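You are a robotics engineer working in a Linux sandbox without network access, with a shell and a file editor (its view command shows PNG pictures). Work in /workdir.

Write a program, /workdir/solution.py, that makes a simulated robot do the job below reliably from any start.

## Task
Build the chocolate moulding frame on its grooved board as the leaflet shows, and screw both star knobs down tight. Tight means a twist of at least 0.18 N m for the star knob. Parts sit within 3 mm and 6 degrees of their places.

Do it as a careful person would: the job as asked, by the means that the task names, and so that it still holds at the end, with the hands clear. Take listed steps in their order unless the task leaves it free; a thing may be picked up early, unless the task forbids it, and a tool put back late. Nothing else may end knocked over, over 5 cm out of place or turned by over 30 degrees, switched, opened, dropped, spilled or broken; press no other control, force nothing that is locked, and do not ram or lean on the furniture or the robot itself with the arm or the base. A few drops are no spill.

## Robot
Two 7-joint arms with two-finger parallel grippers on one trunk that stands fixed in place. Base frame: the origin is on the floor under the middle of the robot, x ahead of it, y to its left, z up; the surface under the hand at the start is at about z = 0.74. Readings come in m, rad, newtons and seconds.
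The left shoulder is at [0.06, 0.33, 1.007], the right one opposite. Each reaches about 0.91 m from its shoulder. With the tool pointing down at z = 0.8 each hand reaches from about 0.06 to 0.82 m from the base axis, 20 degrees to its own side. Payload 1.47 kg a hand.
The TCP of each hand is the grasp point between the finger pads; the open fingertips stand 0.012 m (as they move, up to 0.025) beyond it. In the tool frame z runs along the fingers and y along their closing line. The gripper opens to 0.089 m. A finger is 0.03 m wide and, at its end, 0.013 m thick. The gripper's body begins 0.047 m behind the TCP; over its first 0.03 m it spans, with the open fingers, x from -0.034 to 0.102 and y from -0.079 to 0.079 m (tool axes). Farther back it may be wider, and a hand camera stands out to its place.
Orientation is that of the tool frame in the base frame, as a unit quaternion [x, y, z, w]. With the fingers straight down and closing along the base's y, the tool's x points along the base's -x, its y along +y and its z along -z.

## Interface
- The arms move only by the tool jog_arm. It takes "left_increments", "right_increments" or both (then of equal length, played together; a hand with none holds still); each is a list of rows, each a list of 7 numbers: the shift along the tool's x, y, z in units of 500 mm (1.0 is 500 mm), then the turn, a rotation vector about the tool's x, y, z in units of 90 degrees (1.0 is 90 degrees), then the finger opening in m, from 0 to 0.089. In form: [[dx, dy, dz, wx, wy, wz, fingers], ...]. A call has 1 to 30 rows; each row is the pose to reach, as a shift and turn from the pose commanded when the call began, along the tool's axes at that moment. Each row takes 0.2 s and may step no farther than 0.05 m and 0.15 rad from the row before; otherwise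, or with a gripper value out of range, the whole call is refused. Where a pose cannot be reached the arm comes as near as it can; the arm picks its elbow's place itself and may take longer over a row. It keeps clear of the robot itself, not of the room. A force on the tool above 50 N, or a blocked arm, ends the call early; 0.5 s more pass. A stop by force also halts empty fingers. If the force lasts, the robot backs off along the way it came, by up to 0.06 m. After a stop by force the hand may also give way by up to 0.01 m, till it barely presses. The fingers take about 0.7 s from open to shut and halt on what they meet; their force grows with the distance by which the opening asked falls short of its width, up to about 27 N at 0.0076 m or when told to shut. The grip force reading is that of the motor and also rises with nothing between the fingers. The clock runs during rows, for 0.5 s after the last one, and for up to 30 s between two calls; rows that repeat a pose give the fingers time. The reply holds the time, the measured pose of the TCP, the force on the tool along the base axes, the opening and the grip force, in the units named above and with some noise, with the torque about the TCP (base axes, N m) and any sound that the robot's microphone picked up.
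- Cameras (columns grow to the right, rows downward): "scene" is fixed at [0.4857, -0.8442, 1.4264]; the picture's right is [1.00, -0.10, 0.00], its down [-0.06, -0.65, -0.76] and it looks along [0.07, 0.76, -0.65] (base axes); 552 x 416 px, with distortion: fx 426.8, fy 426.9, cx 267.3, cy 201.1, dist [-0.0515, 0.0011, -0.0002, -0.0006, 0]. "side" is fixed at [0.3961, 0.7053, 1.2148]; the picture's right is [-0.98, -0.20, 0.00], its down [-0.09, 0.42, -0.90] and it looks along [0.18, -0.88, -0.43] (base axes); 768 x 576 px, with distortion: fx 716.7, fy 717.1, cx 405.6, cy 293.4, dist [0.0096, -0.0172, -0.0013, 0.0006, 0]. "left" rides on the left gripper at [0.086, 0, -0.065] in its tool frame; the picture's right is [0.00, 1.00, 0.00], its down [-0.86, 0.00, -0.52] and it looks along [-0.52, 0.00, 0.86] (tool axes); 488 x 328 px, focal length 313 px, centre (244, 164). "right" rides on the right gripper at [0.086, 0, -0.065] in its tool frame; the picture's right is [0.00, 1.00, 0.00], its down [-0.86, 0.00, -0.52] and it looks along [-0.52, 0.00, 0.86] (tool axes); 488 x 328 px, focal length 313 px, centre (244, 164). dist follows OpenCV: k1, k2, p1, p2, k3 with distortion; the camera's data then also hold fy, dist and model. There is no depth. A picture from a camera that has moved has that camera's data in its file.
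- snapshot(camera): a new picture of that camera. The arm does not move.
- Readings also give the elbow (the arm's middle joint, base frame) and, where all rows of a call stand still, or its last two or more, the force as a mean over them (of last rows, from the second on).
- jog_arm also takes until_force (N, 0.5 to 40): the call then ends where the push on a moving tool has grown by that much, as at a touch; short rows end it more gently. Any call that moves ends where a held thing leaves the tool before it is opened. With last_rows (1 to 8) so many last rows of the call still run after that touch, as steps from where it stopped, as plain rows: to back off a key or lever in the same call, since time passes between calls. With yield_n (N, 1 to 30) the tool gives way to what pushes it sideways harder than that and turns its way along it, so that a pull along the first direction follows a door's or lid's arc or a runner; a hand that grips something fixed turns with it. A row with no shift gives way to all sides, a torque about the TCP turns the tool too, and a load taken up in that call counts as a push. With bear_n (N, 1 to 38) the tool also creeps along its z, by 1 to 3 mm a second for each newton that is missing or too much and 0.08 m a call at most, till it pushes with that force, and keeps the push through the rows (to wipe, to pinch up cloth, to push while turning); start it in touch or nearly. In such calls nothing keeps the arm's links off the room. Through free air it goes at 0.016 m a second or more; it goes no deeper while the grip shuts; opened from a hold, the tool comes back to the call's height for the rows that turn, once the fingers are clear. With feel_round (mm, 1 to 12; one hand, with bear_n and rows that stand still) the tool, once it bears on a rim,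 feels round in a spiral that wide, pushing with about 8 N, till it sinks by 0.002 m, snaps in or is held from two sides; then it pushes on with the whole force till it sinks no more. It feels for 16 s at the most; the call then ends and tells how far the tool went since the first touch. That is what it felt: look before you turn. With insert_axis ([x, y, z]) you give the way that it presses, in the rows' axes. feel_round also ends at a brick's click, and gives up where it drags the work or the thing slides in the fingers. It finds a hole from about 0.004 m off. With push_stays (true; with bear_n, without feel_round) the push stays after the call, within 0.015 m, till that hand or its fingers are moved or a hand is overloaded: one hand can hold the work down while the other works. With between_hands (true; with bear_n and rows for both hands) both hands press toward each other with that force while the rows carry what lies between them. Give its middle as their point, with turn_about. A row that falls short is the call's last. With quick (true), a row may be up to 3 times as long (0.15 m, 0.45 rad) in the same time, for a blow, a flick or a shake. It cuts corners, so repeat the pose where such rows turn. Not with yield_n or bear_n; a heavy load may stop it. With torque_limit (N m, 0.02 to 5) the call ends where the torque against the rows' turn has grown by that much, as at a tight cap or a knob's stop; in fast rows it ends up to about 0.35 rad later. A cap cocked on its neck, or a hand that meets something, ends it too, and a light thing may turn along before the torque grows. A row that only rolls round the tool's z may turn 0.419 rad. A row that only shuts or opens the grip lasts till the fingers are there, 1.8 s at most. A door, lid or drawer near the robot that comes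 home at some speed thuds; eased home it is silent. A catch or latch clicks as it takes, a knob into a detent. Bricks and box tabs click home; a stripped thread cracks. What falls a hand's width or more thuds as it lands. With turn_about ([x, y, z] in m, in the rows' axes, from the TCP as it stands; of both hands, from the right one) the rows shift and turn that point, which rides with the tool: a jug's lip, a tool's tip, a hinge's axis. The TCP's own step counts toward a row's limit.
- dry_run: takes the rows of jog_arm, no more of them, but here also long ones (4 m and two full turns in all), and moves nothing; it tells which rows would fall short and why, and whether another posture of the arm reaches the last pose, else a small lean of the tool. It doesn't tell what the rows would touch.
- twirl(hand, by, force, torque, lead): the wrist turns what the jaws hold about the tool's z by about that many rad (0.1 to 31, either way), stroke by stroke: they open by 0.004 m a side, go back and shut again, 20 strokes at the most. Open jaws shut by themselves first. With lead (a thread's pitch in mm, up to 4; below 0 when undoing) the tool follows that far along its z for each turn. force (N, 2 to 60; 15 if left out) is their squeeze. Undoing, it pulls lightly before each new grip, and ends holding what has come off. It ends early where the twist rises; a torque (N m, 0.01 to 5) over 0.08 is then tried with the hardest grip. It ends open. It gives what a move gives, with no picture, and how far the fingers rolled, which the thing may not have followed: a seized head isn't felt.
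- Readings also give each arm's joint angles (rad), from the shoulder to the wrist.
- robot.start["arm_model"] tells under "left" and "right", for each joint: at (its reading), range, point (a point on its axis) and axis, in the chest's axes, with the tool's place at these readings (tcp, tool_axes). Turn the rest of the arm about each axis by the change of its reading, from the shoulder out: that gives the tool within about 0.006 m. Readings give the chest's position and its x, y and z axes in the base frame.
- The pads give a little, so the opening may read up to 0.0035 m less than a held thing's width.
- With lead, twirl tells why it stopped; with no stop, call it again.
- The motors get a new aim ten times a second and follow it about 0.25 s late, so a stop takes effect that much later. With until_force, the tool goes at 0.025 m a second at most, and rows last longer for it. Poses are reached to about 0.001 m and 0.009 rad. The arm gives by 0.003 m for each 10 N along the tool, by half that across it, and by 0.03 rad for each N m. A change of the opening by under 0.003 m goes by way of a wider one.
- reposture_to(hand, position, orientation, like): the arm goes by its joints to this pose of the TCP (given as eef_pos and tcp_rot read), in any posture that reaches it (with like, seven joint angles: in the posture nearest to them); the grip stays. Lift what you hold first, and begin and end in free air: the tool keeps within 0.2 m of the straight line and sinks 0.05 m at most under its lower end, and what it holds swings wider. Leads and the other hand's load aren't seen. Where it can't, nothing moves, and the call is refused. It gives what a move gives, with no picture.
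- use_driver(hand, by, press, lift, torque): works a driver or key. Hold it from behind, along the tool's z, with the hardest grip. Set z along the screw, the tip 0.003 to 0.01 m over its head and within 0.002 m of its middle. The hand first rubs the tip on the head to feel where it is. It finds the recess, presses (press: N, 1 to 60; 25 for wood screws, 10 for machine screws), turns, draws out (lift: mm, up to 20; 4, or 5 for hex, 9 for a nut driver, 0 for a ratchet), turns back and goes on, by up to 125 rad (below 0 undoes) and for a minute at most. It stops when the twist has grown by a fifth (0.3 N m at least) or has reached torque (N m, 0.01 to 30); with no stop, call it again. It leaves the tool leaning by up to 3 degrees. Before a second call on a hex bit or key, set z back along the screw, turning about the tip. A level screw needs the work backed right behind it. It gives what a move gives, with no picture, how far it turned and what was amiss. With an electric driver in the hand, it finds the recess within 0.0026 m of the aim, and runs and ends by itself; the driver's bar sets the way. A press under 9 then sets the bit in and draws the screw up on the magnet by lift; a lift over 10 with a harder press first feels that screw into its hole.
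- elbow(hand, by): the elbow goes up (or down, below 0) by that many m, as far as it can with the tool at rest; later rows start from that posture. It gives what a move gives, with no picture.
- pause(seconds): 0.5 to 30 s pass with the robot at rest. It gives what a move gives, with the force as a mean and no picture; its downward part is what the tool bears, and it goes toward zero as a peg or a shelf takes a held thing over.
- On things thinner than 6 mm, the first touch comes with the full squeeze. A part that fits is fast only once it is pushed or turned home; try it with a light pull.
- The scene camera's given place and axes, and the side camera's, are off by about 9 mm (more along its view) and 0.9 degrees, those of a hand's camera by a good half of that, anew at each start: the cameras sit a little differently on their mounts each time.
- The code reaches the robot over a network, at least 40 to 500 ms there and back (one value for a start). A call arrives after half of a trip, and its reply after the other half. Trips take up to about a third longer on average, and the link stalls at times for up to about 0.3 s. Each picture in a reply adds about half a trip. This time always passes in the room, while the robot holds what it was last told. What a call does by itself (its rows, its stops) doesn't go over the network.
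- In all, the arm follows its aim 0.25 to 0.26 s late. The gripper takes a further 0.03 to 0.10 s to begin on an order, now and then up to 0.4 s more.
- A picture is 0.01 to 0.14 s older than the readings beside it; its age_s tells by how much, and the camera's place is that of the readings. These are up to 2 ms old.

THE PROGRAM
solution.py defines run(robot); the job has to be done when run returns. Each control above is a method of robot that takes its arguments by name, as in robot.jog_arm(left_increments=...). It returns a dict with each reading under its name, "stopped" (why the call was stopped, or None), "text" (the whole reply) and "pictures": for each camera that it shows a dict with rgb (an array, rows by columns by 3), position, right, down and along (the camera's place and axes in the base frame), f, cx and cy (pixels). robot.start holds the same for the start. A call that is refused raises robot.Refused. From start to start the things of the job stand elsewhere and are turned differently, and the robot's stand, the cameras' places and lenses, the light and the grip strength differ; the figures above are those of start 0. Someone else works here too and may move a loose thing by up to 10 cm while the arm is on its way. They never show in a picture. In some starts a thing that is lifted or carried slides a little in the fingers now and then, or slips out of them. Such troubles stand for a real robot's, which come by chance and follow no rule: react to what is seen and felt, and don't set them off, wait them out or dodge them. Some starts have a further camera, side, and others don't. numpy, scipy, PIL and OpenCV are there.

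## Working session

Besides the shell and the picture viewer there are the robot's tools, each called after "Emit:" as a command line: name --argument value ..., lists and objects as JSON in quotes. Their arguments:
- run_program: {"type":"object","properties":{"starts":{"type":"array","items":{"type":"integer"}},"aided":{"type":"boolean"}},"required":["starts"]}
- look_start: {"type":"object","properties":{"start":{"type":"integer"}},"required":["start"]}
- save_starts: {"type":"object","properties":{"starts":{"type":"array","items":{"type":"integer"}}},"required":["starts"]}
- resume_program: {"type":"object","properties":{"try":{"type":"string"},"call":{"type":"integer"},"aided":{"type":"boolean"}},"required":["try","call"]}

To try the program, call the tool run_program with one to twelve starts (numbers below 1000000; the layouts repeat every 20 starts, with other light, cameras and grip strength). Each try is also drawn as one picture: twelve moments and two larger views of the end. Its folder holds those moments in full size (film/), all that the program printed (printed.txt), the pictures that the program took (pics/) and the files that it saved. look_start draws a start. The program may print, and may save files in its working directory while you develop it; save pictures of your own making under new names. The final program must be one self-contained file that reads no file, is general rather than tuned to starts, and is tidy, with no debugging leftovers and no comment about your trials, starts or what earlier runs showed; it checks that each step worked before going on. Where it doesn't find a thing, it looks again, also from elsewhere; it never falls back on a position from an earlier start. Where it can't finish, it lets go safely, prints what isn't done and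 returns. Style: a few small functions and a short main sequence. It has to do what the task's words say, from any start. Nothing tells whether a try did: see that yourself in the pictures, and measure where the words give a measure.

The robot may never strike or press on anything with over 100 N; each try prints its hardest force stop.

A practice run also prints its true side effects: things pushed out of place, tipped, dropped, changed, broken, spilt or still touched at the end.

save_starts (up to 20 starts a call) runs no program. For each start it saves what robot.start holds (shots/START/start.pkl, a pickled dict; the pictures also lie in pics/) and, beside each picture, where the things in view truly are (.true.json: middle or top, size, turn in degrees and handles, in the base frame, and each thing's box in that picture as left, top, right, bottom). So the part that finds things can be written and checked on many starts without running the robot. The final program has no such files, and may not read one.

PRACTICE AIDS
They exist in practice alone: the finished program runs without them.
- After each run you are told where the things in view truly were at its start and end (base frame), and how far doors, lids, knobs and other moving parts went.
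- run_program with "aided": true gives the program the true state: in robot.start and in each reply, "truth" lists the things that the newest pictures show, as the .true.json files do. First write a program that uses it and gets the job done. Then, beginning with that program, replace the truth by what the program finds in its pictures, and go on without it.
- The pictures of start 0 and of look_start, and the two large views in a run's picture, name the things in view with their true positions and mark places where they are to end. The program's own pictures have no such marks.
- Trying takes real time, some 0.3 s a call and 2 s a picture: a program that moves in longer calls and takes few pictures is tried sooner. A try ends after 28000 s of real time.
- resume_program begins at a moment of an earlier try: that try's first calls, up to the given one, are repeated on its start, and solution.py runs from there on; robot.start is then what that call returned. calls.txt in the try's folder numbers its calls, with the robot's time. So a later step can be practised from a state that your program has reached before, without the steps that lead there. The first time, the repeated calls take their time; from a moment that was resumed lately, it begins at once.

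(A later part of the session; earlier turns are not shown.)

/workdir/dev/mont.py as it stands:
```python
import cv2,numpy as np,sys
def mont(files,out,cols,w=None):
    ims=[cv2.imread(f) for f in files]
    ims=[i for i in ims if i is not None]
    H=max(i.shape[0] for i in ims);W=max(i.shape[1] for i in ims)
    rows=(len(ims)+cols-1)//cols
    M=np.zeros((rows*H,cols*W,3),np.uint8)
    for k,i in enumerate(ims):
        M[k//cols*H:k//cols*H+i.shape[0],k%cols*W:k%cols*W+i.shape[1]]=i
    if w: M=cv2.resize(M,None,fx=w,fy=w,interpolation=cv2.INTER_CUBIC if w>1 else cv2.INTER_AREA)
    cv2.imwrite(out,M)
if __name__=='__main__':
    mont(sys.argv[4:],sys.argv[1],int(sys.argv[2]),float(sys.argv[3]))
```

View /workdir/pics/m1.png

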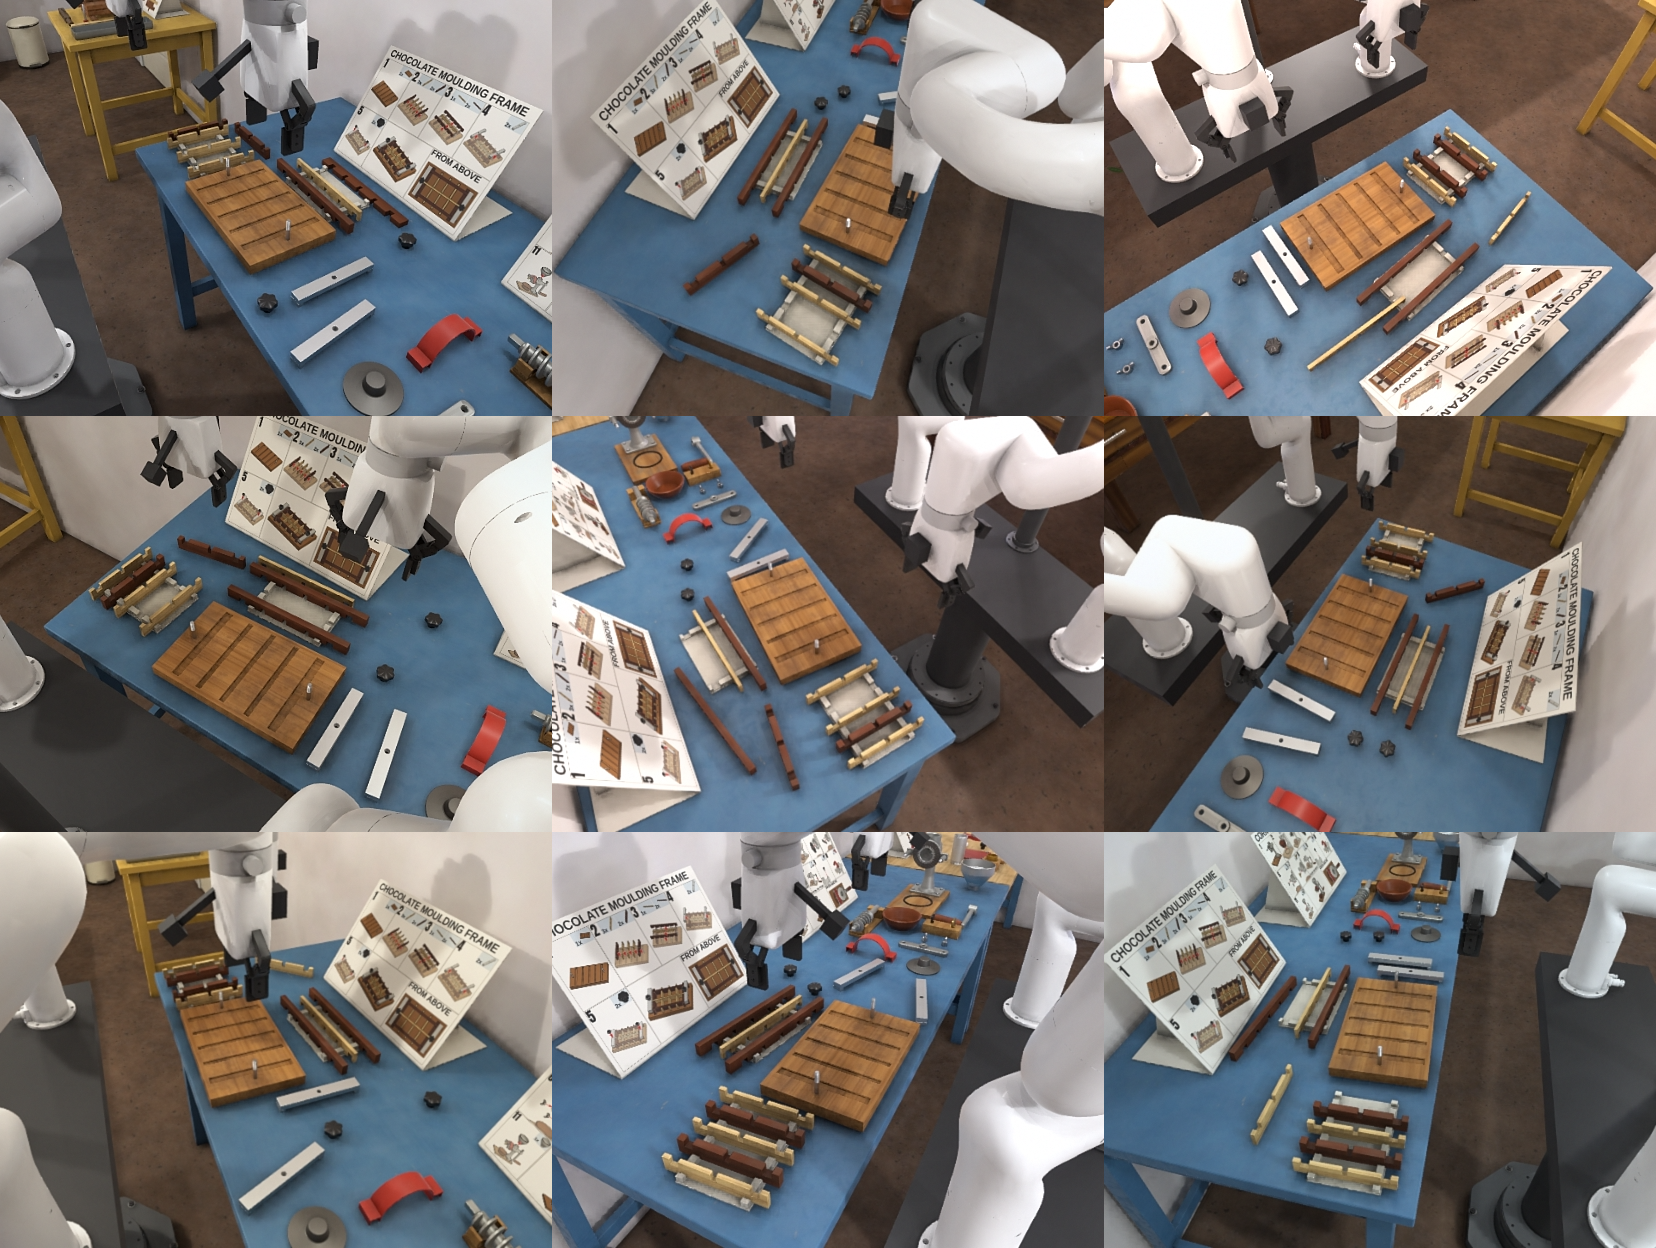

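View /workdir/pics/m2.png

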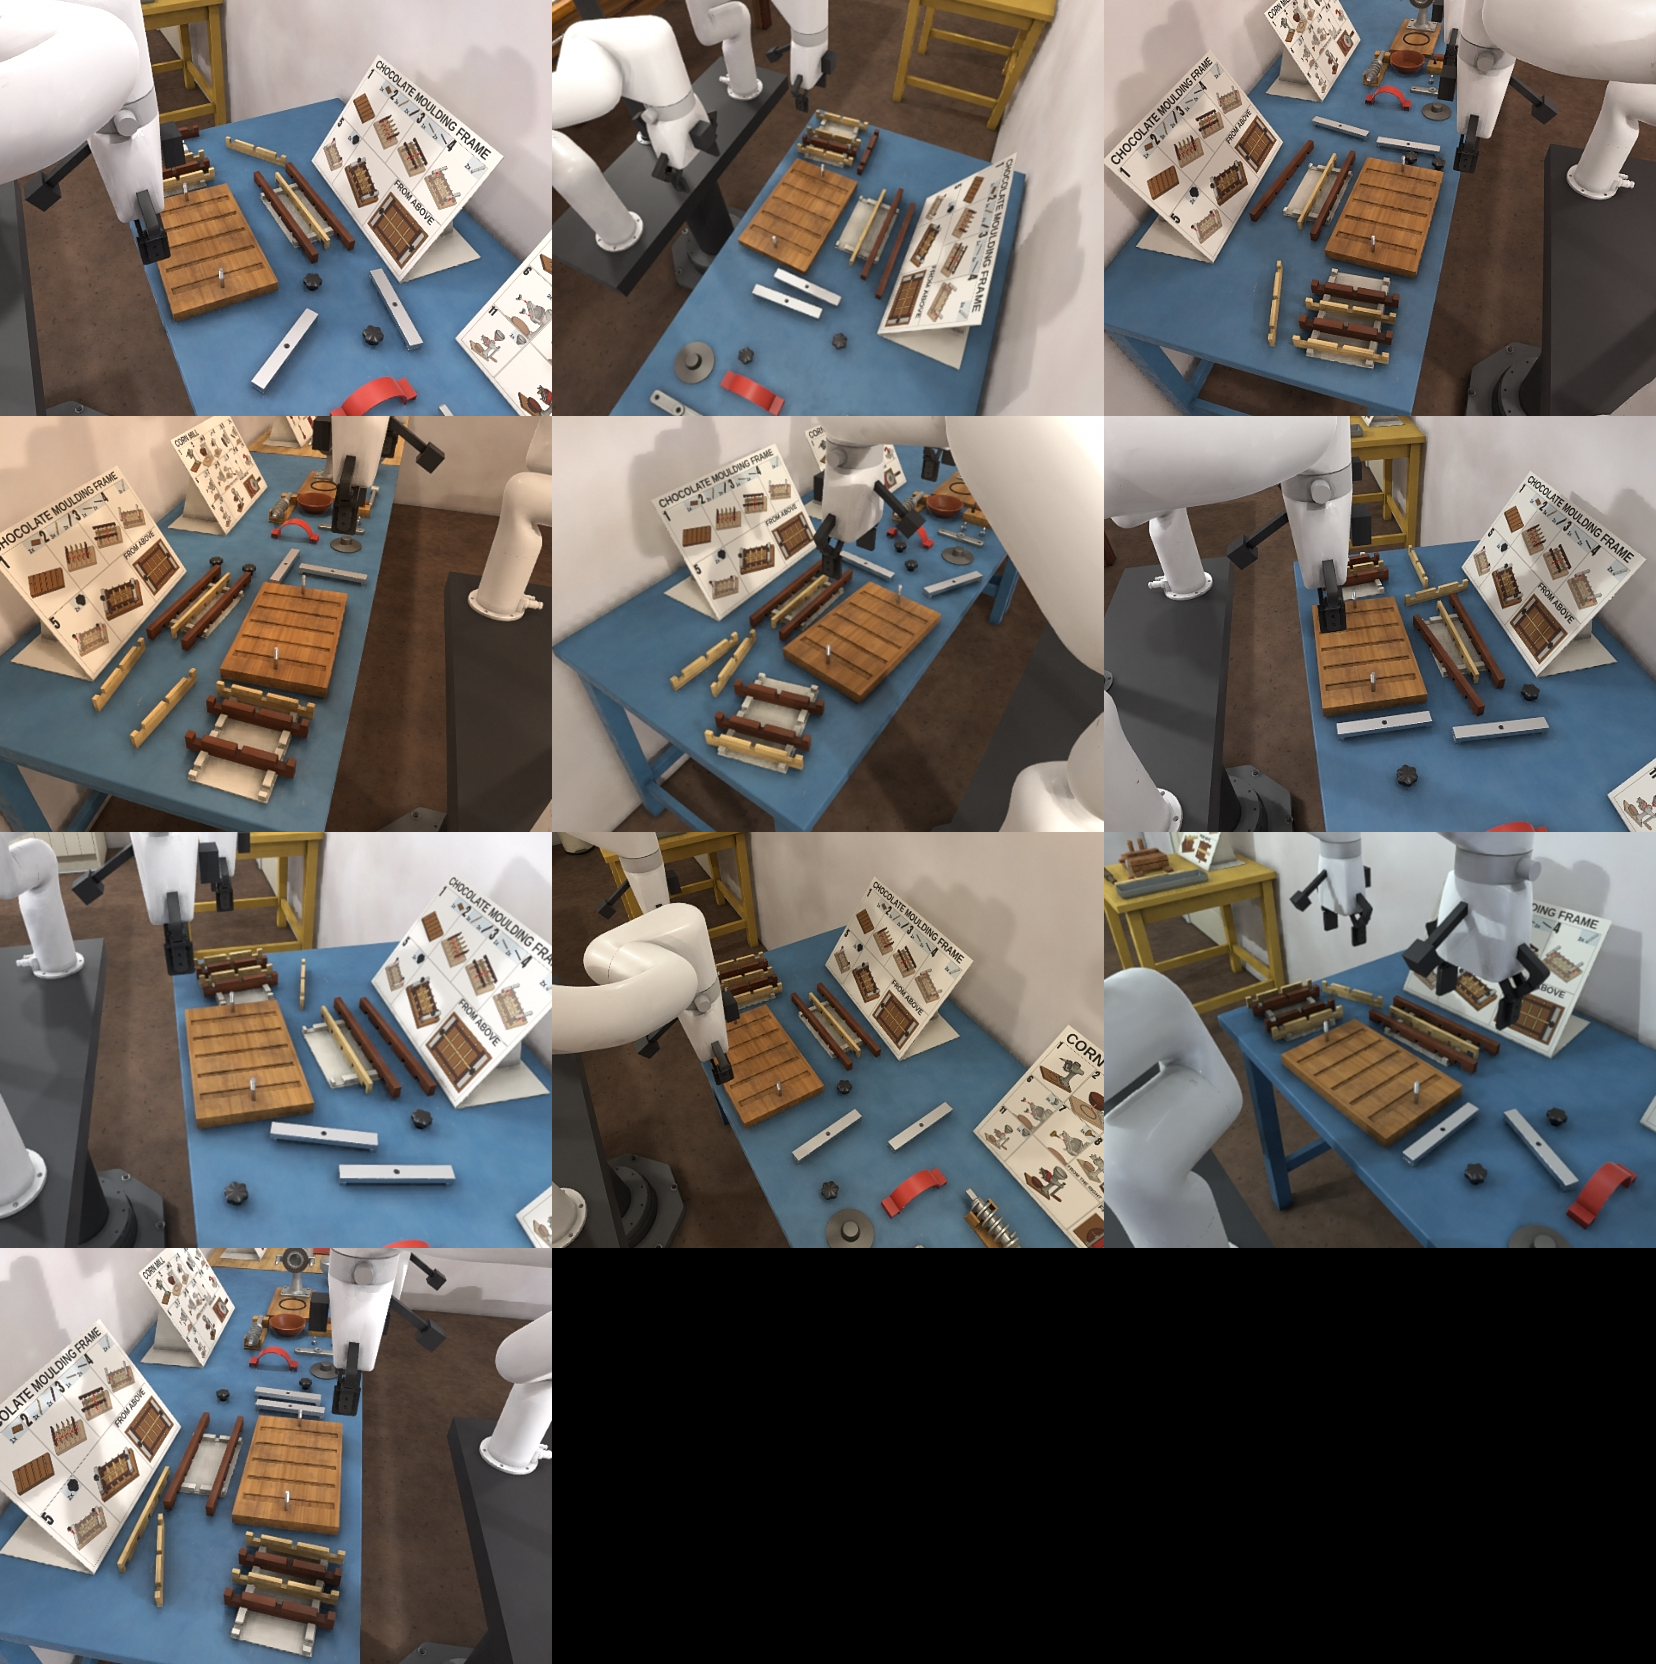

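```bash
cd /workdir; cat > dev/base0.py <<'E'
import numpy as np, cv2, pickle, json
from scipy.spatial.transform import Rotation as Rot

def down(yaw, lean=0.0):
    # yaw 0: default; lean>0: fingers point forward
    return Rot.from_euler('z', yaw).as_matrix() @ Rot.from_euler('y', -lean).as_matrix() @ np.diag([-1., 1, -1])

class Hand:
    def __init__(s, robot, side):
        s.robot, s.side = robot, side
        s.take(robot.start)
        s.gap = 0.089
    def take(s, r):
        s.r = r
        s.p = np.array(r[s.side + '_eef_pos']); s.R = Rot.from_quat(r[s.side + '_tcp_rot']).as_matrix()
    def rows(s, p, R, gap, step=0.045):
        d = s.R.T @ (np.array(p) - s.p); w = Rot.from_matrix(s.R.T @ R).as_rotvec()
        n = int(max(1, np.ceil(np.linalg.norm(d) / step), np.ceil(np.linalg.norm(w) / 0.14)))
        return [[*map(float, d * k / n / 0.5), *map(float, w * k / n / (np.pi / 2)), gap] for k in range(1, n + 1)]
    def go(s, p, R=None, gap=None, step=0.045, hold=1, **kw):
        if R is None: R = s.R
        if gap is not None: s.gap = gap
        rows = s.rows(p, R, s.gap, step)
        rows = (rows + rows[-1:] * hold)[:30]
        r = s.robot.jog_arm(**{s.side + '_increments': rows}, **kw)
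        s.take(r)
        print(s.side, 'go', np.round(p, 4), '->', s.p, 'rot err', np.round(Rot.from_matrix(s.R @ R.T).as_rotvec(), 4), r['stopped'], r[s.side + '_wrist_force'], r[s.side + '_finger_gap'], r['time'], list(r['pictures']))
        return r
    def look(s, target, dist, yaw, pitch, gap=None):
        # camera looks at target from dist; pitch: angle of view from straight down
        R = down(yaw, pitch - 0.543)
        al = R @ np.array([-0.5167, 0, 0.8562])
        p = np.array(target) - al * dist - R @ np.array([0.086, 0, -0.065])
        return s.go(p, R, gap)
E
cat dev/base0.py > solution.py; cat >> solution.py <<'E'
def run(robot):
    L, R = Hand(robot, 'left'), Hand(robot, 'right')
    print(robot.start.get('truth'))
    r = L.go([0.35, 0.35, 1.05])
    print(r['text'])
    log = []
    def snap(h):
        r = robot.snapshot(camera=h.side)
        log.append(r)
    R.look([0.74, 0.05, 0.88], 0.36, -0.1, 1.0); snap(R)
    for y, z, x in [(0.15, 0.93, 0.75), (0.05, 0.93, 0.75), (-0.05, 0.93, 0.74), (0.15, 0.82, 0.70), (0.05, 0.82, 0.70), (-0.07, 0.82, 0.69)]:
        R.look([x, y, z], 0.2, -0.1, 1.0); snap(R)
    print(log[-1]['text'], log[-1].get('truth'))
    pickle.dump(log, open('log.pkl', 'wb'))
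E
```

```text
(no output)
```

Emit:
run_program --starts '[4]' --aided true

```text
start 4: the program ran to its end; ended at 23 s after 15 calls; force stops 0; side effects: none; picture: runs/002_start4/film.png
truly, at the start (base frame, m): grooved board middle [0.334, -0.043, 0.778], turned -89.0 degrees; end slat middle [0.385, 0.304, 0.762], turned -5.0 degrees; cross slat middle [0.375, 0.184, 0.762], turned -5.0 degrees; cross slat middle [0.389, 0.343, 0.762], turned -5.0 degrees; cross slat middle [0.382, 0.264, 0.762], turned -5.0 degrees; end slat middle [0.559, 0.222, 0.755], turned 98.0 degrees; side rail middle [0.482, -0.035, 0.76], turned -90.0 degrees; dividing rail middle [0.599, -0.009, 0.753], turned -91.0 degrees; side rail middle [0.566, -0.035, 0.76], turned -90.0 degrees; clamp bar middle [0.321, -0.242, 0.75], turned -89.0 degrees; clamp bar middle [0.326, -0.339, 0.75], turned -81.0 degrees; star knob middle [0.473, -0.266, 0.752], turned -61.0 degrees; star knob middle [0.65, -0.295, 0.752], turned 78.0 degrees; cross slat holder middle [0.382, 0.264, 0.748], turned -95.0 degrees; long rail holder middle [0.524, -0.035, 0.748], turned 0.0 degrees; leaflet middle [0.75, 0.051, 0.873], turned -96.0 degrees
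truly, at the end (base frame, m): grooved board middle [0.334, -0.043, 0.778], turned -89.0 degrees; end slat middle [0.385, 0.304, 0.762], turned -5.0 degrees; cross slat middle [0.375, 0.184, 0.762], turned -5.0 degrees; cross slat middle [0.389, 0.343, 0.762], turned -5.0 degrees; cross slat middle [0.382, 0.264, 0.762], turned -5.0 degrees; end slat middle [0.559, 0.222, 0.755], turned 98.0 degrees; side rail middle [0.482, -0.035, 0.76], turned -90.0 degrees; dividing rail middle [0.599, -0.009, 0.753], turned -91.0 degrees; side rail middle [0.566, -0.035, 0.76], turned -90.0 degrees; clamp bar middle [0.321, -0.242, 0.75], turned -89.0 degrees; clamp bar middle [0.326, -0.339, 0.75], turned -81.0 degrees; star knob middle [0.473, -0.266, 0.752], turned -61.0 degrees; star knob middle [0.65, -0.295, 0.752], turned 78.0 degrees; leaflet middle [0.75, 0.051, 0.873], turned -96.0 degrees; long rail holder middle [0.524, -0.035, 0.748], turned 0.0 degrees; cross slat holder middle [0.382, 0.264, 0.748], turned -95.0 degrees
0.638  0.056  0.9061] rot err [ 0.0008  0.0005 -0.0005] None [0.3, 0.1, -0.6] 0.0888 18.8 []
right go [ 0.6279 -0.0638  0.9077] -> [ 0.628  -0.0623  0.9078] rot err [-0.0028 -0.0056  0.0049] None [0.2, -0.4, 1.0] 0.0888 21.5 []
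taken [{'name': 'grooved board', 'centre': [0.334, -0.043, 0.778], 'size': [0.316, 0.2, 0.076], 'yaw': -89.0, 'tilt': 0, 'foot_top_z': [0.74, 0.816]}, {'name': 'end slat', 'centre': [0.385, 0.304, 0.762], 'size': [0.176, 0.014, 0.03], 'yaw': -5.0, 'tilt': 0, 'foot_top_z': [0.747, 0.777]}, {'name': 'cross slat', 'centre': [0.375, 0.184, 0.762], 'size': [0.176, 0.008, 0.03], 'yaw': -5.0, 'tilt': 0, 'foot_top_z': [0.747, 0.777]}, {'name': 'cross slat', 'centre': [0.389, 0.343, 0.762], 'size': [0.176, 0.008, 0.03], 'yaw': -5.0, 'tilt': 0, 'foot_top_z': [0.747, 0.777]}, {'name': 'cross slat', 'centre': [0.382, 0.264, 0.762], 'size': [0.176, 0.008, 0.03], 'yaw': -5.0, 'tilt': 0, 'foot_top_z': [0.747, 0.777]}, {'name': 'end slat', 'centre': [0.559, 0.222, 0.755], 'size': [0.176, 0.014, 0.03], 'yaw': 98.0, 'tilt': 0, 'foot_top_z': [0.74, 0.77]}, {'name': 'side rail', 'centre': [0.482, -0.035, 0.76], 'size': [0.292, 0.014, 0.026], 'yaw': -90.0, 'tilt': 0, 'foot_top_z': [0.747, 0.773]}, {'name': 'dividing rail', 'centre': [0.599, -0.009, 0.753], 'size': [0.246, 0.008, 0.026], 'yaw': -91.0, 'tilt': 0, 'foot_top_z': [0.74, 0.766]}, {'name': 'side rail', 'centre': [0.566, -0.035, 0.76], 'size': [0.292, 0.014, 0.026], 'yaw': -90.0, 'tilt': 0, 'foot_top_z': [0.747, 0.773]}, {'name': 'clamp bar', 'centre': [0.321, -0.242, 0.75], 'size': [0.024, 0.172, 0.02], 'yaw': -89.0, 'tilt': 0, 'foot_top_z': [0.74, 0.76]}, {'name': 'clamp bar', 'centre': [0.326, -0.339, 0.75], 'size': [0.024, 0.172, 0.02], 'yaw': -81.0, 'tilt': 0, 'foot_top_z': [0.74, 0.76]}, {'name': 'star knob', 'centre': [0.473, -0.266, 0.752], 'size': [0.036, 0.031, 0.024], 'yaw': -61.0, 'tilt': 0, 'foot_top_z': [0.74, 0.764]}, {'name': 'star knob', 'centre': [0.65, -0.295, 0.752], 'size': [0.036, 0.031, 0.024], 'yaw': 78.0, 'tilt':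 0, 'foot_top_z': [0.74, 0.764]}, {'name': 'leaflet', 'centre': [0.75, 0.051, 0.873], 'size': [0.42, 0.193, 0.265], 'yaw': -96.0, 'tilt': 0, 'foot_top_z': [0.74, 1.005]}, {'name': 'long rail holder', 'centre': [0.524, -0.035, 0.748], 'size': [0.116, 0.178, 0.016], 'yaw': 0.0, 'tilt': 0, 'foot_top_z': [0.74, 0.756]}, {'name': 'cross slat holder', 'centre': [0.382, 0.264, 0.748], 'size': [0.19, 0.126, 0.016], 'yaw': -95.0, 'tilt': 0, 'foot_top_z': [0.74, 0.756]}]
```

```bash
cd /workdir; ls -R runs/002_start4 | head -60; cut -c1-250 runs/002_start4/printed.txt | head -50; cat runs/002_start4/calls.txt | cut -c1-200| head -5; python3 dev/mont.py pics/m1.png 3 1.2 $(ls runs/002_start4/pics/*right.png | tail -6)
```

```text
runs/002_start4:
calls.txt
film
film.png
log.pkl
pics
printed.txt
solution.py

runs/002_start4/film:
00_0s.png
01_0s.png
02_5s.png
03_5s.png
04_11s.png
05_11s.png
06_16s.png
07_16s.png
08_22s.png
09_22s.png
10_23s.png
11_23s.png

runs/002_start4/pics:
000_left.json
000_left.png
000_right.json
000_right.png
000_scene.json
000_scene.png
000_side.json
000_side.png
004_right.json
004_right.png
006_right.json
006_right.png
009_right.json
009_right.png
011_right.json
011_right.png
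014_right.json
014_right.png
016_right.json
016_right.png
019_right.json
019_right.png
[{'name': 'grooved board', 'centre': [0.334, -0.043, 0.778], 'size': [0.316, 0.2, 0.076], 'yaw': -89.0, 'tilt': 0, 'foot_top_z': [0.74, 0.816]}, {'name': 'end slat', 'centre': [0.385, 0.304, 0.762], 'size': [0.176, 0.014, 0.03], 'yaw': -5.0, 'tilt': 
left go [0.35 0.35 1.05] -> [0.3493 0.3501 1.0494] rot err [0.    0.    0.002] None [0.4, -0.3, 0.7] 0.0889 2.2 []
time: 2.2
left_eef_pos: [0.3493, 0.3501, 1.0494]
left_tcp_rot: [-0.001, 1.0, 0.0, 0.0]
left_wrist_force: [0.4, -0.3, 0.7]
left_torque: [0.0, 0.01, 0.03]
left_finger_gap: 0.0889
left_gripper_force: 0.0
left_joint angles: [0.653, -0.775, -0.497, 2.36, -0.34, 1.496, -2.831]
left_elbow: [-0.0615, 0.4539, 1.2478]
right_eef_pos: [0.407, -0.2207, 1.0953]
right_tcp_rot: [-0.001, 1.0, 0.0, 0.0]
right_wrist_force: [0.7, 0.7, 0.3]
right_torque: [-0.06, -0.02, -0.01]
right_finger_gap: 0.0888
right_gripper_force: 0.2
right_joint angles: [1.393, -0.613, -0.771, 2.028, -0.412, 1.58, -2.424]
right_elbow: [0.0708, -0.4704, 1.2682]
left joints allow a turn about the tool's z of: [1.396, -6.283]
chest position: [-0.0, 0.0001, 1.0069]
chest axes: [[1.0, 0.0001, 0.0], [-0.0001, 1.0, 0.0], [0.0, 0.0, 1.0]]
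right go [0.5439 0.0697 1.0541] -> [0.5433 0.0702 1.057 ] rot err [-0.0011  0.0026 -0.0009] None [-0.4, -0.2, 1.2] 0.0888 5.1 []
right go [0.6879 0.1562 1.0177] -> [0.6569 0.1385 1.0244] rot err [ 0.0008  0.0005 -0.0005] None [0.1, 0.4, 0.0] 0.0888 7.9 []
right go [0.6879 0.0562 1.0177] -> [0.6889 0.0538 1.0187] rot err [ 0.0008  0.0005 -0.0005] None [-0.4, -0.8, -0.5] 0.0888 10.5 []
right go [ 0.6779 -0.0438  1.0177] -> [ 0.6741 -0.0423  1.0178] rot err [ 0.0008  0.0005 -0.0005] None [-0.1, 0.5, -0.3] 0.0888 12.9 []
right go [0.6379 0.1562 0.9077] -> [0.6379 0.1551 0.9088] rot err [0.0003 0.0005 0.0015] None [-0.3, -0.1, 0.0] 0.0888 16.1 []
right go [0.6379 0.0562 0.9077] -> [0.638  0.056  0.9061] rot err [ 0.0008  0.0005 -0.0005] None [0.3, 0.1, -0.6] 0.0888 18.8 []
right go [ 0.6279 -0.0638  0.9077] -> [ 0.628  -0.0623  0.9078] rot err [-0.0028 -0.0056  0.0049] None [0.2, -0.4, 1.0] 0.0888 21.5 []
taken [{'name': 'grooved board', 'centre': [0.334, -0.043, 0.778], 'size': [0.316, 0.2, 0.076], 'yaw': -89.0, 'tilt': 0, 'foot_top_z': [0.74, 0.816]}, {'name': 'end slat', 'centre': [0.385, 0.304, 0.762], 'size': [0.176, 0.014, 0.03], 'yaw': -5.0, 't
1 2.2 s jog_arm
2 5.1 s jog_arm
3 5.6 s snapshot
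4 7.9 s jog_arm
5 8.4 s snapshot
```

View /workdir/pics/m1.png

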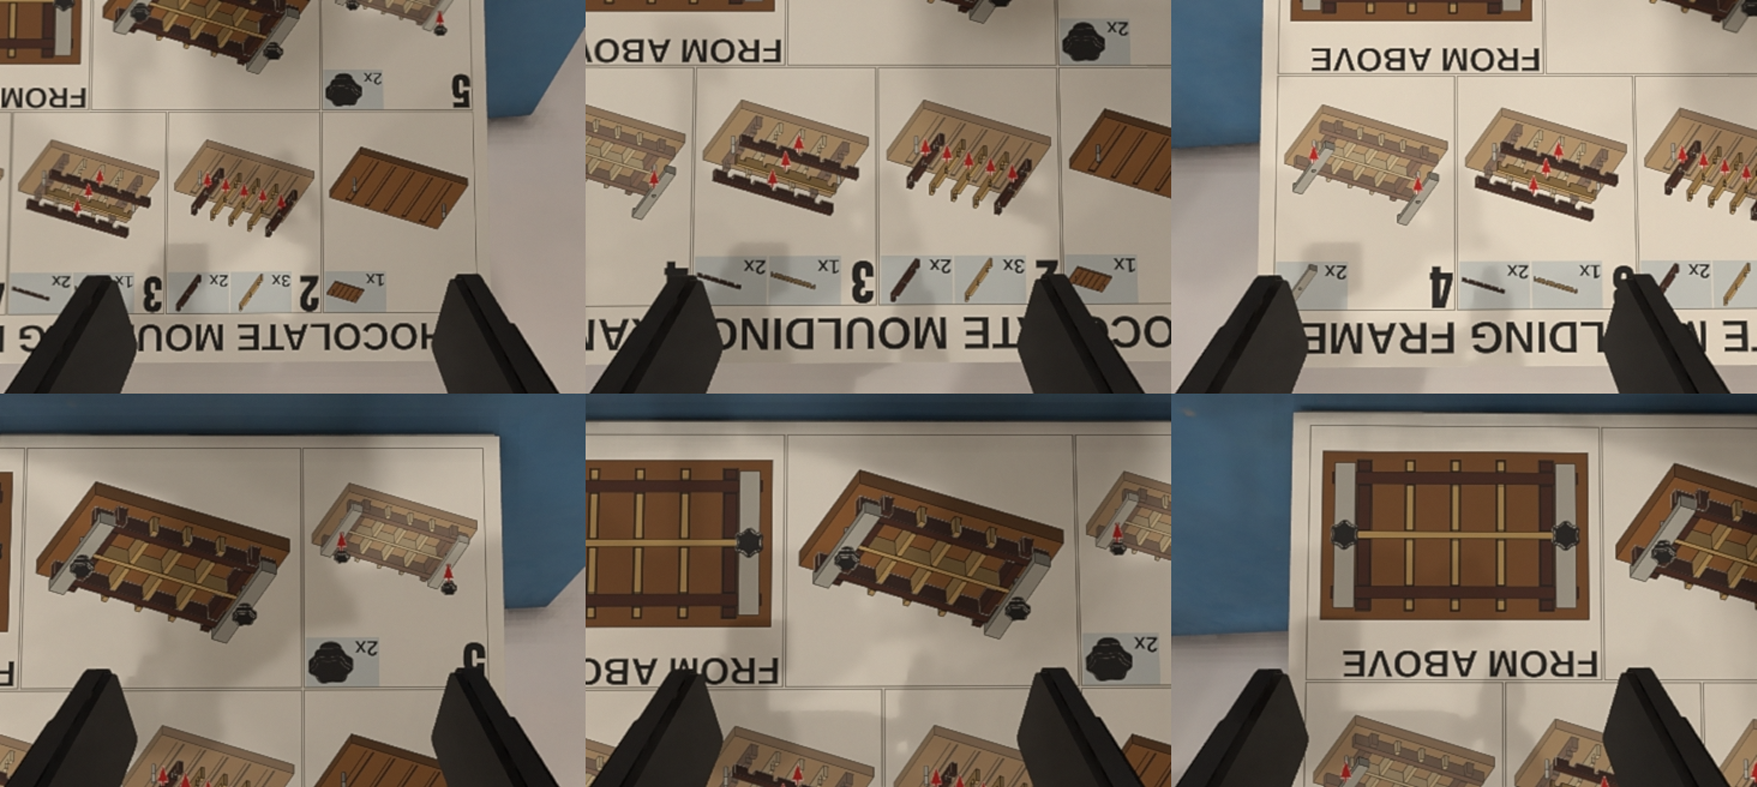

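```bash
cd /workdir; python3 - <<'E'
import cv2,numpy as np
P='runs/002_start4/pics/'
a=cv2.imread(P+'019_right.png')[30:200,110:360][::-1,::-1]
b=cv2.imread(P+'014_right.png')[50:220,10:260][::-1,::-1]
c=cv2.imread(P+'009_right.png')[50:220,0:250][::-1,::-1]
d=cv2.imread(P+'011_right.png')[50:220,70:320][::-1,::-1]
c=cv2.imread(P+'009_right.png')[50:220,150:400][::-1,::-1]
M=np.vstack([np.hstack([a,b]),np.hstack([c,d])])
cv2.imwrite('pics/m1.png',cv2.resize(M,None,fx=3,fy=3,interpolation=cv2.INTER_CUBIC))
E
cat dev/base0.py > solution.py; cat >> solution.py <<'E'
def run(robot):
    L, R = Hand(robot, 'left'), Hand(robot, 'right')
    log = []
    def snap(h):
        r = robot.snapshot(camera=h.side)
        log.append(r)
    L.go([0.35, 0.35, 1.05])
    bx, by = 0.334, -0.043
    R.look([bx, by, 0.76], 0.3, 0, 0.0); snap(R)
    R.look([bx, by, 0.76], 0.28, 0, 0.54); snap(R)
    R.look([bx, by-0.09, 0.76], 0.21, 0, 0.0); snap(R)
    R.look([bx, by+0.09, 0.76], 0.21, 0, 0.0); snap(R)
    R.look([bx, by-0.135, 0.79], 0.16, 0, 0.9); snap(R)
    R.look([0.482, -0.035, 0.77], 0.24, 0, 0.9); snap(R)
    R.look([0.54, -0.035, 0.77], 0.24, 0, 0.0); snap(R)
    R.look([0.482, -0.135, 0.77], 0.17, 0, 1.0); snap(R)
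    R.look([0.473, -0.266, 0.76], 0.15, 0, 0.54); snap(R)
    R.look([0.473, -0.266, 0.76], 0.16, 0, 1.1); snap(R)
    R.look([0.473, -0.266, 0.76], 0.15, 0, 0.0); snap(R)
    R.look([0.323, -0.29, 0.76], 0.18, 0, 0.0); snap(R)
    R.look([0.326, -0.339, 0.76], 0.2, 1.57, 1.0); snap(R)
    R.look([0.326, -0.339, 0.76], 0.22, 0, 1.0); snap(R)
    R.go([0.35, -0.4, 1.05], down(0))
    L.look([0.382, 0.264, 0.77], 0.22, 0, 0.0); snap(L)
    L.look([0.389, 0.343, 0.77], 0.18, -1.6, 1.0); snap(L)
    L.look([0.559, 0.222, 0.76], 0.18, 0.1, 0.9); snap(L)
    L.look([0.559, 0.222, 0.76], 0.16, 0.1, 0.0); snap(L)
    pickle.dump(log, open('log.pkl', 'wb'))
E
```

```text
(no output)
```

Emit:
run_program --starts '[4]'

```text
start 4: the program ran to its end; ended at 66 s after 38 calls; force stops 0; side effects: none; picture: runs/003_start4/film.png
truly, at the start (base frame, m): grooved board middle [0.334, -0.043, 0.778], turned -89.0 degrees; end slat middle [0.385, 0.304, 0.762], turned -5.0 degrees; cross slat middle [0.375, 0.184, 0.762], turned -5.0 degrees; cross slat middle [0.389, 0.343, 0.762], turned -5.0 degrees; cross slat middle [0.382, 0.264, 0.762], turned -5.0 degrees; end slat middle [0.559, 0.222, 0.755], turned 98.0 degrees; side rail middle [0.482, -0.035, 0.76], turned -90.0 degrees; dividing rail middle [0.599, -0.009, 0.753], turned -91.0 degrees; side rail middle [0.566, -0.035, 0.76], turned -90.0 degrees; clamp bar middle [0.321, -0.242, 0.75], turned -89.0 degrees; clamp bar middle [0.326, -0.339, 0.75], turned -81.0 degrees; star knob middle [0.473, -0.266, 0.752], turned -61.0 degrees; star knob middle [0.65, -0.295, 0.752], turned 78.0 degrees; cross slat holder middle [0.382, 0.264, 0.748], turned -95.0 degrees; long rail holder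 middle [0.524, -0.035, 0.748], turned 0.0 degrees; leaflet middle [0.75, 0.051, 0.873], turned -96.0 degrees
truly, at the end (base frame, m): grooved board middle [0.334, -0.043, 0.778], turned -89.0 degrees; end slat middle [0.385, 0.304, 0.762], turned -5.0 degrees; cross slat middle [0.375, 0.184, 0.762], turned -5.0 degrees; cross slat middle [0.389, 0.343, 0.762], turned -5.0 degrees; cross slat middle [0.382, 0.264, 0.762], turned -5.0 degrees; end slat middle [0.559, 0.222, 0.755], turned 98.0 degrees; side rail middle [0.482, -0.035, 0.76], turned -90.0 degrees; dividing rail middle [0.599, -0.009, 0.753], turned -91.0 degrees; side rail middle [0.566, -0.035, 0.76], turned -90.0 degrees; clamp bar middle [0.321, -0.242, 0.75], turned -89.0 degrees; clamp bar middle [0.326, -0.339, 0.75], turned -81.0 degrees; star knob middle [0.473, -0.266, 0.752], turned -61.0 degrees; star knob middle [0.65, -0.295, 0.752], turned 78.0 degrees; leaflet middle [0.75, 0.051, 0.873], turned -96.0 degrees; cross slat holder middle [0.382, 0.264, 0.748], turned -95.0 degrees; long rail holder middle [0.524, -0.035, 0.748], turned 0.0 degrees
3741 -0.043   0.9599] -> [ 0.3735 -0.0444  0.9615] rot err [ 0.0005 -0.0026  0.0019] None [-0.3, 0.9, -0.3] 0.0888 5.0 []
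right go [ 0.2758 -0.043   0.9349] -> [ 0.2773 -0.0404  0.9336] rot err [ 0.004  0.005 -0.006] None [0.2, 0.3, -0.1] 0.0888 7.7 []
right go [ 0.374  -0.133   0.8699] -> [ 0.3761 -0.1338  0.8721] rot err [-0.0009 -0.0045  0.0044] None [-0.2, -1.0, 0.6] 0.0888 10.7 []
right go [0.374  0.047  0.8699] -> [0.3708 0.047  0.8673] rot err [-0.0049  0.0018 -0.0028] None [0.4, 0.1, 0.4] 0.0888 13.8 []
right go [ 0.312  -0.178   0.8586] -> [ 0.3126 -0.178   0.8603] rot err [-0.0023 -0.0049  0.0016] None [0.4, 0.1, 0.2] 0.0888 17.1 []
right go [ 0.3973 -0.035   0.8883] -> [ 0.3975 -0.036   0.8878] rot err [0.0039 0.0011 0.0007] None [-0.6, 0.5, -0.3] 0.0888 19.9 []
right go [ 0.5801 -0.035   0.9099] -> [ 0.5719 -0.0331  0.9083] rot err [ 0.0016 -0.0336  0.0058] None [-0.2, -0.1, 0.1] 0.0888 23.2 []
right go [ 0.4448 -0.135   0.8415] -> [ 0.446  -0.1361  0.8424] rot err [-0.0001  0.0073 -0.0082] None [-0.8, -0.1, 0.7] 0.0888 27.2 []
right go [ 0.4817 -0.266   0.8234] -> [ 0.4827 -0.2659  0.8231] rot err [ 0.004 -0.003 -0.   ] None [0.3, -0.3, 0.2] 0.0888 30.3 []
right go [ 0.4378 -0.266   0.8229] -> [ 0.4375 -0.2661  0.8227] rot err [-0.0044  0.004   0.0008] None [-0.3, -0.1, 0.5] 0.0888 34.0 []
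right go [ 0.513  -0.266   0.8099] -> [ 0.5118 -0.2657  0.8099] rot err [ 0.     -0.0045  0.    ] None [-1.1, -0.3, 0.2] 0.0888 37.7 []
right go [ 0.363  -0.29    0.8399] -> [ 0.3646 -0.2906  0.8386] rot err [ 0.     -0.0045  0.    ] None [0.5, 0.1, 0.4] 0.0888 40.4 []
right go [ 0.326  -0.4014  0.8477] -> [ 0.342  -0.3511  0.8451] rot err [-0.3414  0.3476 -0.6342] None [0.1, -1.1, -0.2] 0.0888 45.6 []
right go [ 0.2467 -0.339   0.8585] -> [ 0.3033 -0.3461  0.8509] rot err [-0.0011  0.2963  0.5337] None [-0.3, 0.6, 0.3] 0.0888 48.2 []
right go [ 0.35 -0.4   1.05] -> [ 0.348  -0.3991  1.0501] rot err [0.002 0.004 0.006] None [0.0, -0.2, -0.3] 0.0888 51.2 []
left go [0.422  0.264  0.8899] -> [0.4232 0.2658 0.8891] rot err [-0.0011  0.0018 -0.0039] None [-0.5, -0.1, -0.5] 0.0889 53.8 []
left go [0.3903 0.3886 0.8469] -> [0.4038 0.3339 0.8666] rot err [0.3321 0.3245 0.6242] None [0.2, 0.0, 0.3] 0.0889 57.8 []
left go [0.5215 0.2182 0.841 ] -> [0.5187 0.2165 0.839 ] rot err [ 0.0032  0.0028 -0.0059] None [-0.7, -0.8, 0.2] 0.0889 61.3 []
left go [0.5988 0.226  0.8199] -> [0.5995 0.2266 0.8207] rot err [ 0.0007  0.0004 -0.0005] None [-0.1, 0.2, 1.0] 0.0889 64.7 []
```

View /workdir/pics/m1.png

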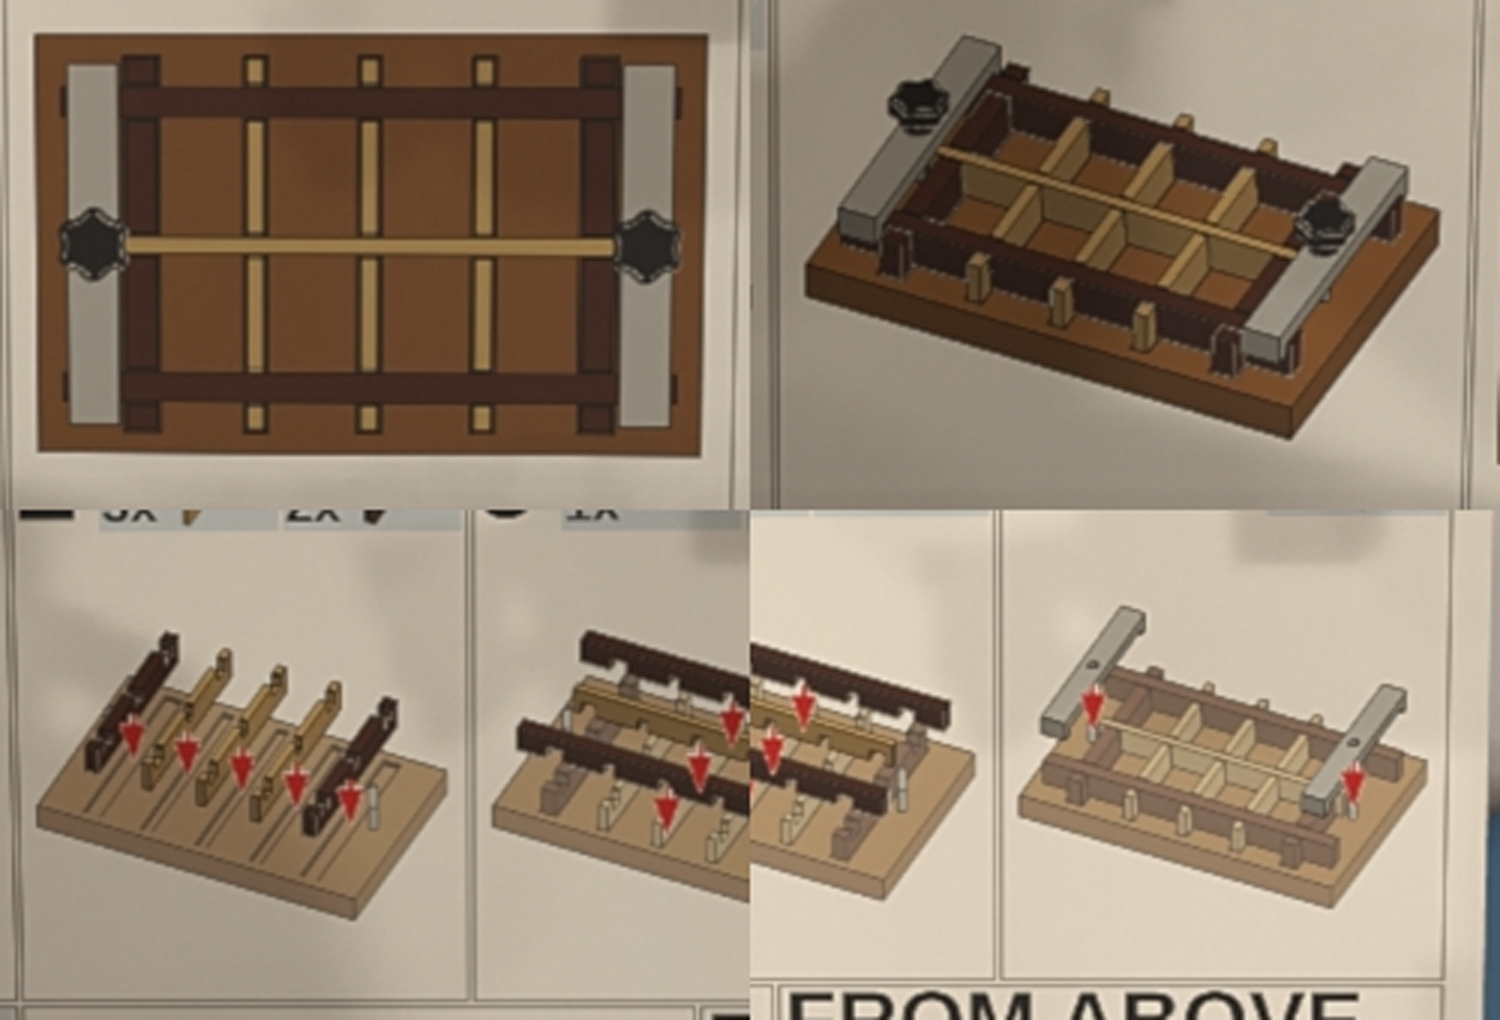

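```bash
cd /workdir; F=$(ls runs/003_start4/pics/*.png | grep -v /000_); echo $F; python3 dev/mont.py pics/m1.png 3 1.25 $(echo $F | cut -d' ' -f1-9);  python3 dev/mont.py pics/m2.png 3 1.25 $(echo $F | cut -d' ' -f10-18)
```

```text
runs/003_start4/pics/003_right.png runs/003_start4/pics/006_right.png runs/003_start4/pics/008_right.png runs/003_start4/pics/011_right.png runs/003_start4/pics/014_right.png runs/003_start4/pics/016_right.png runs/003_start4/pics/019_right.png runs/003_start4/pics/021_right.png runs/003_start4/pics/024_right.png runs/003_start4/pics/026_right.png runs/003_start4/pics/029_right.png runs/003_start4/pics/031_right.png runs/003_start4/pics/034_right.png runs/003_start4/pics/036_right.png runs/003_start4/pics/040_left.png runs/003_start4/pics/043_left.png runs/003_start4/pics/045_left.png runs/003_start4/pics/048_left.png
```

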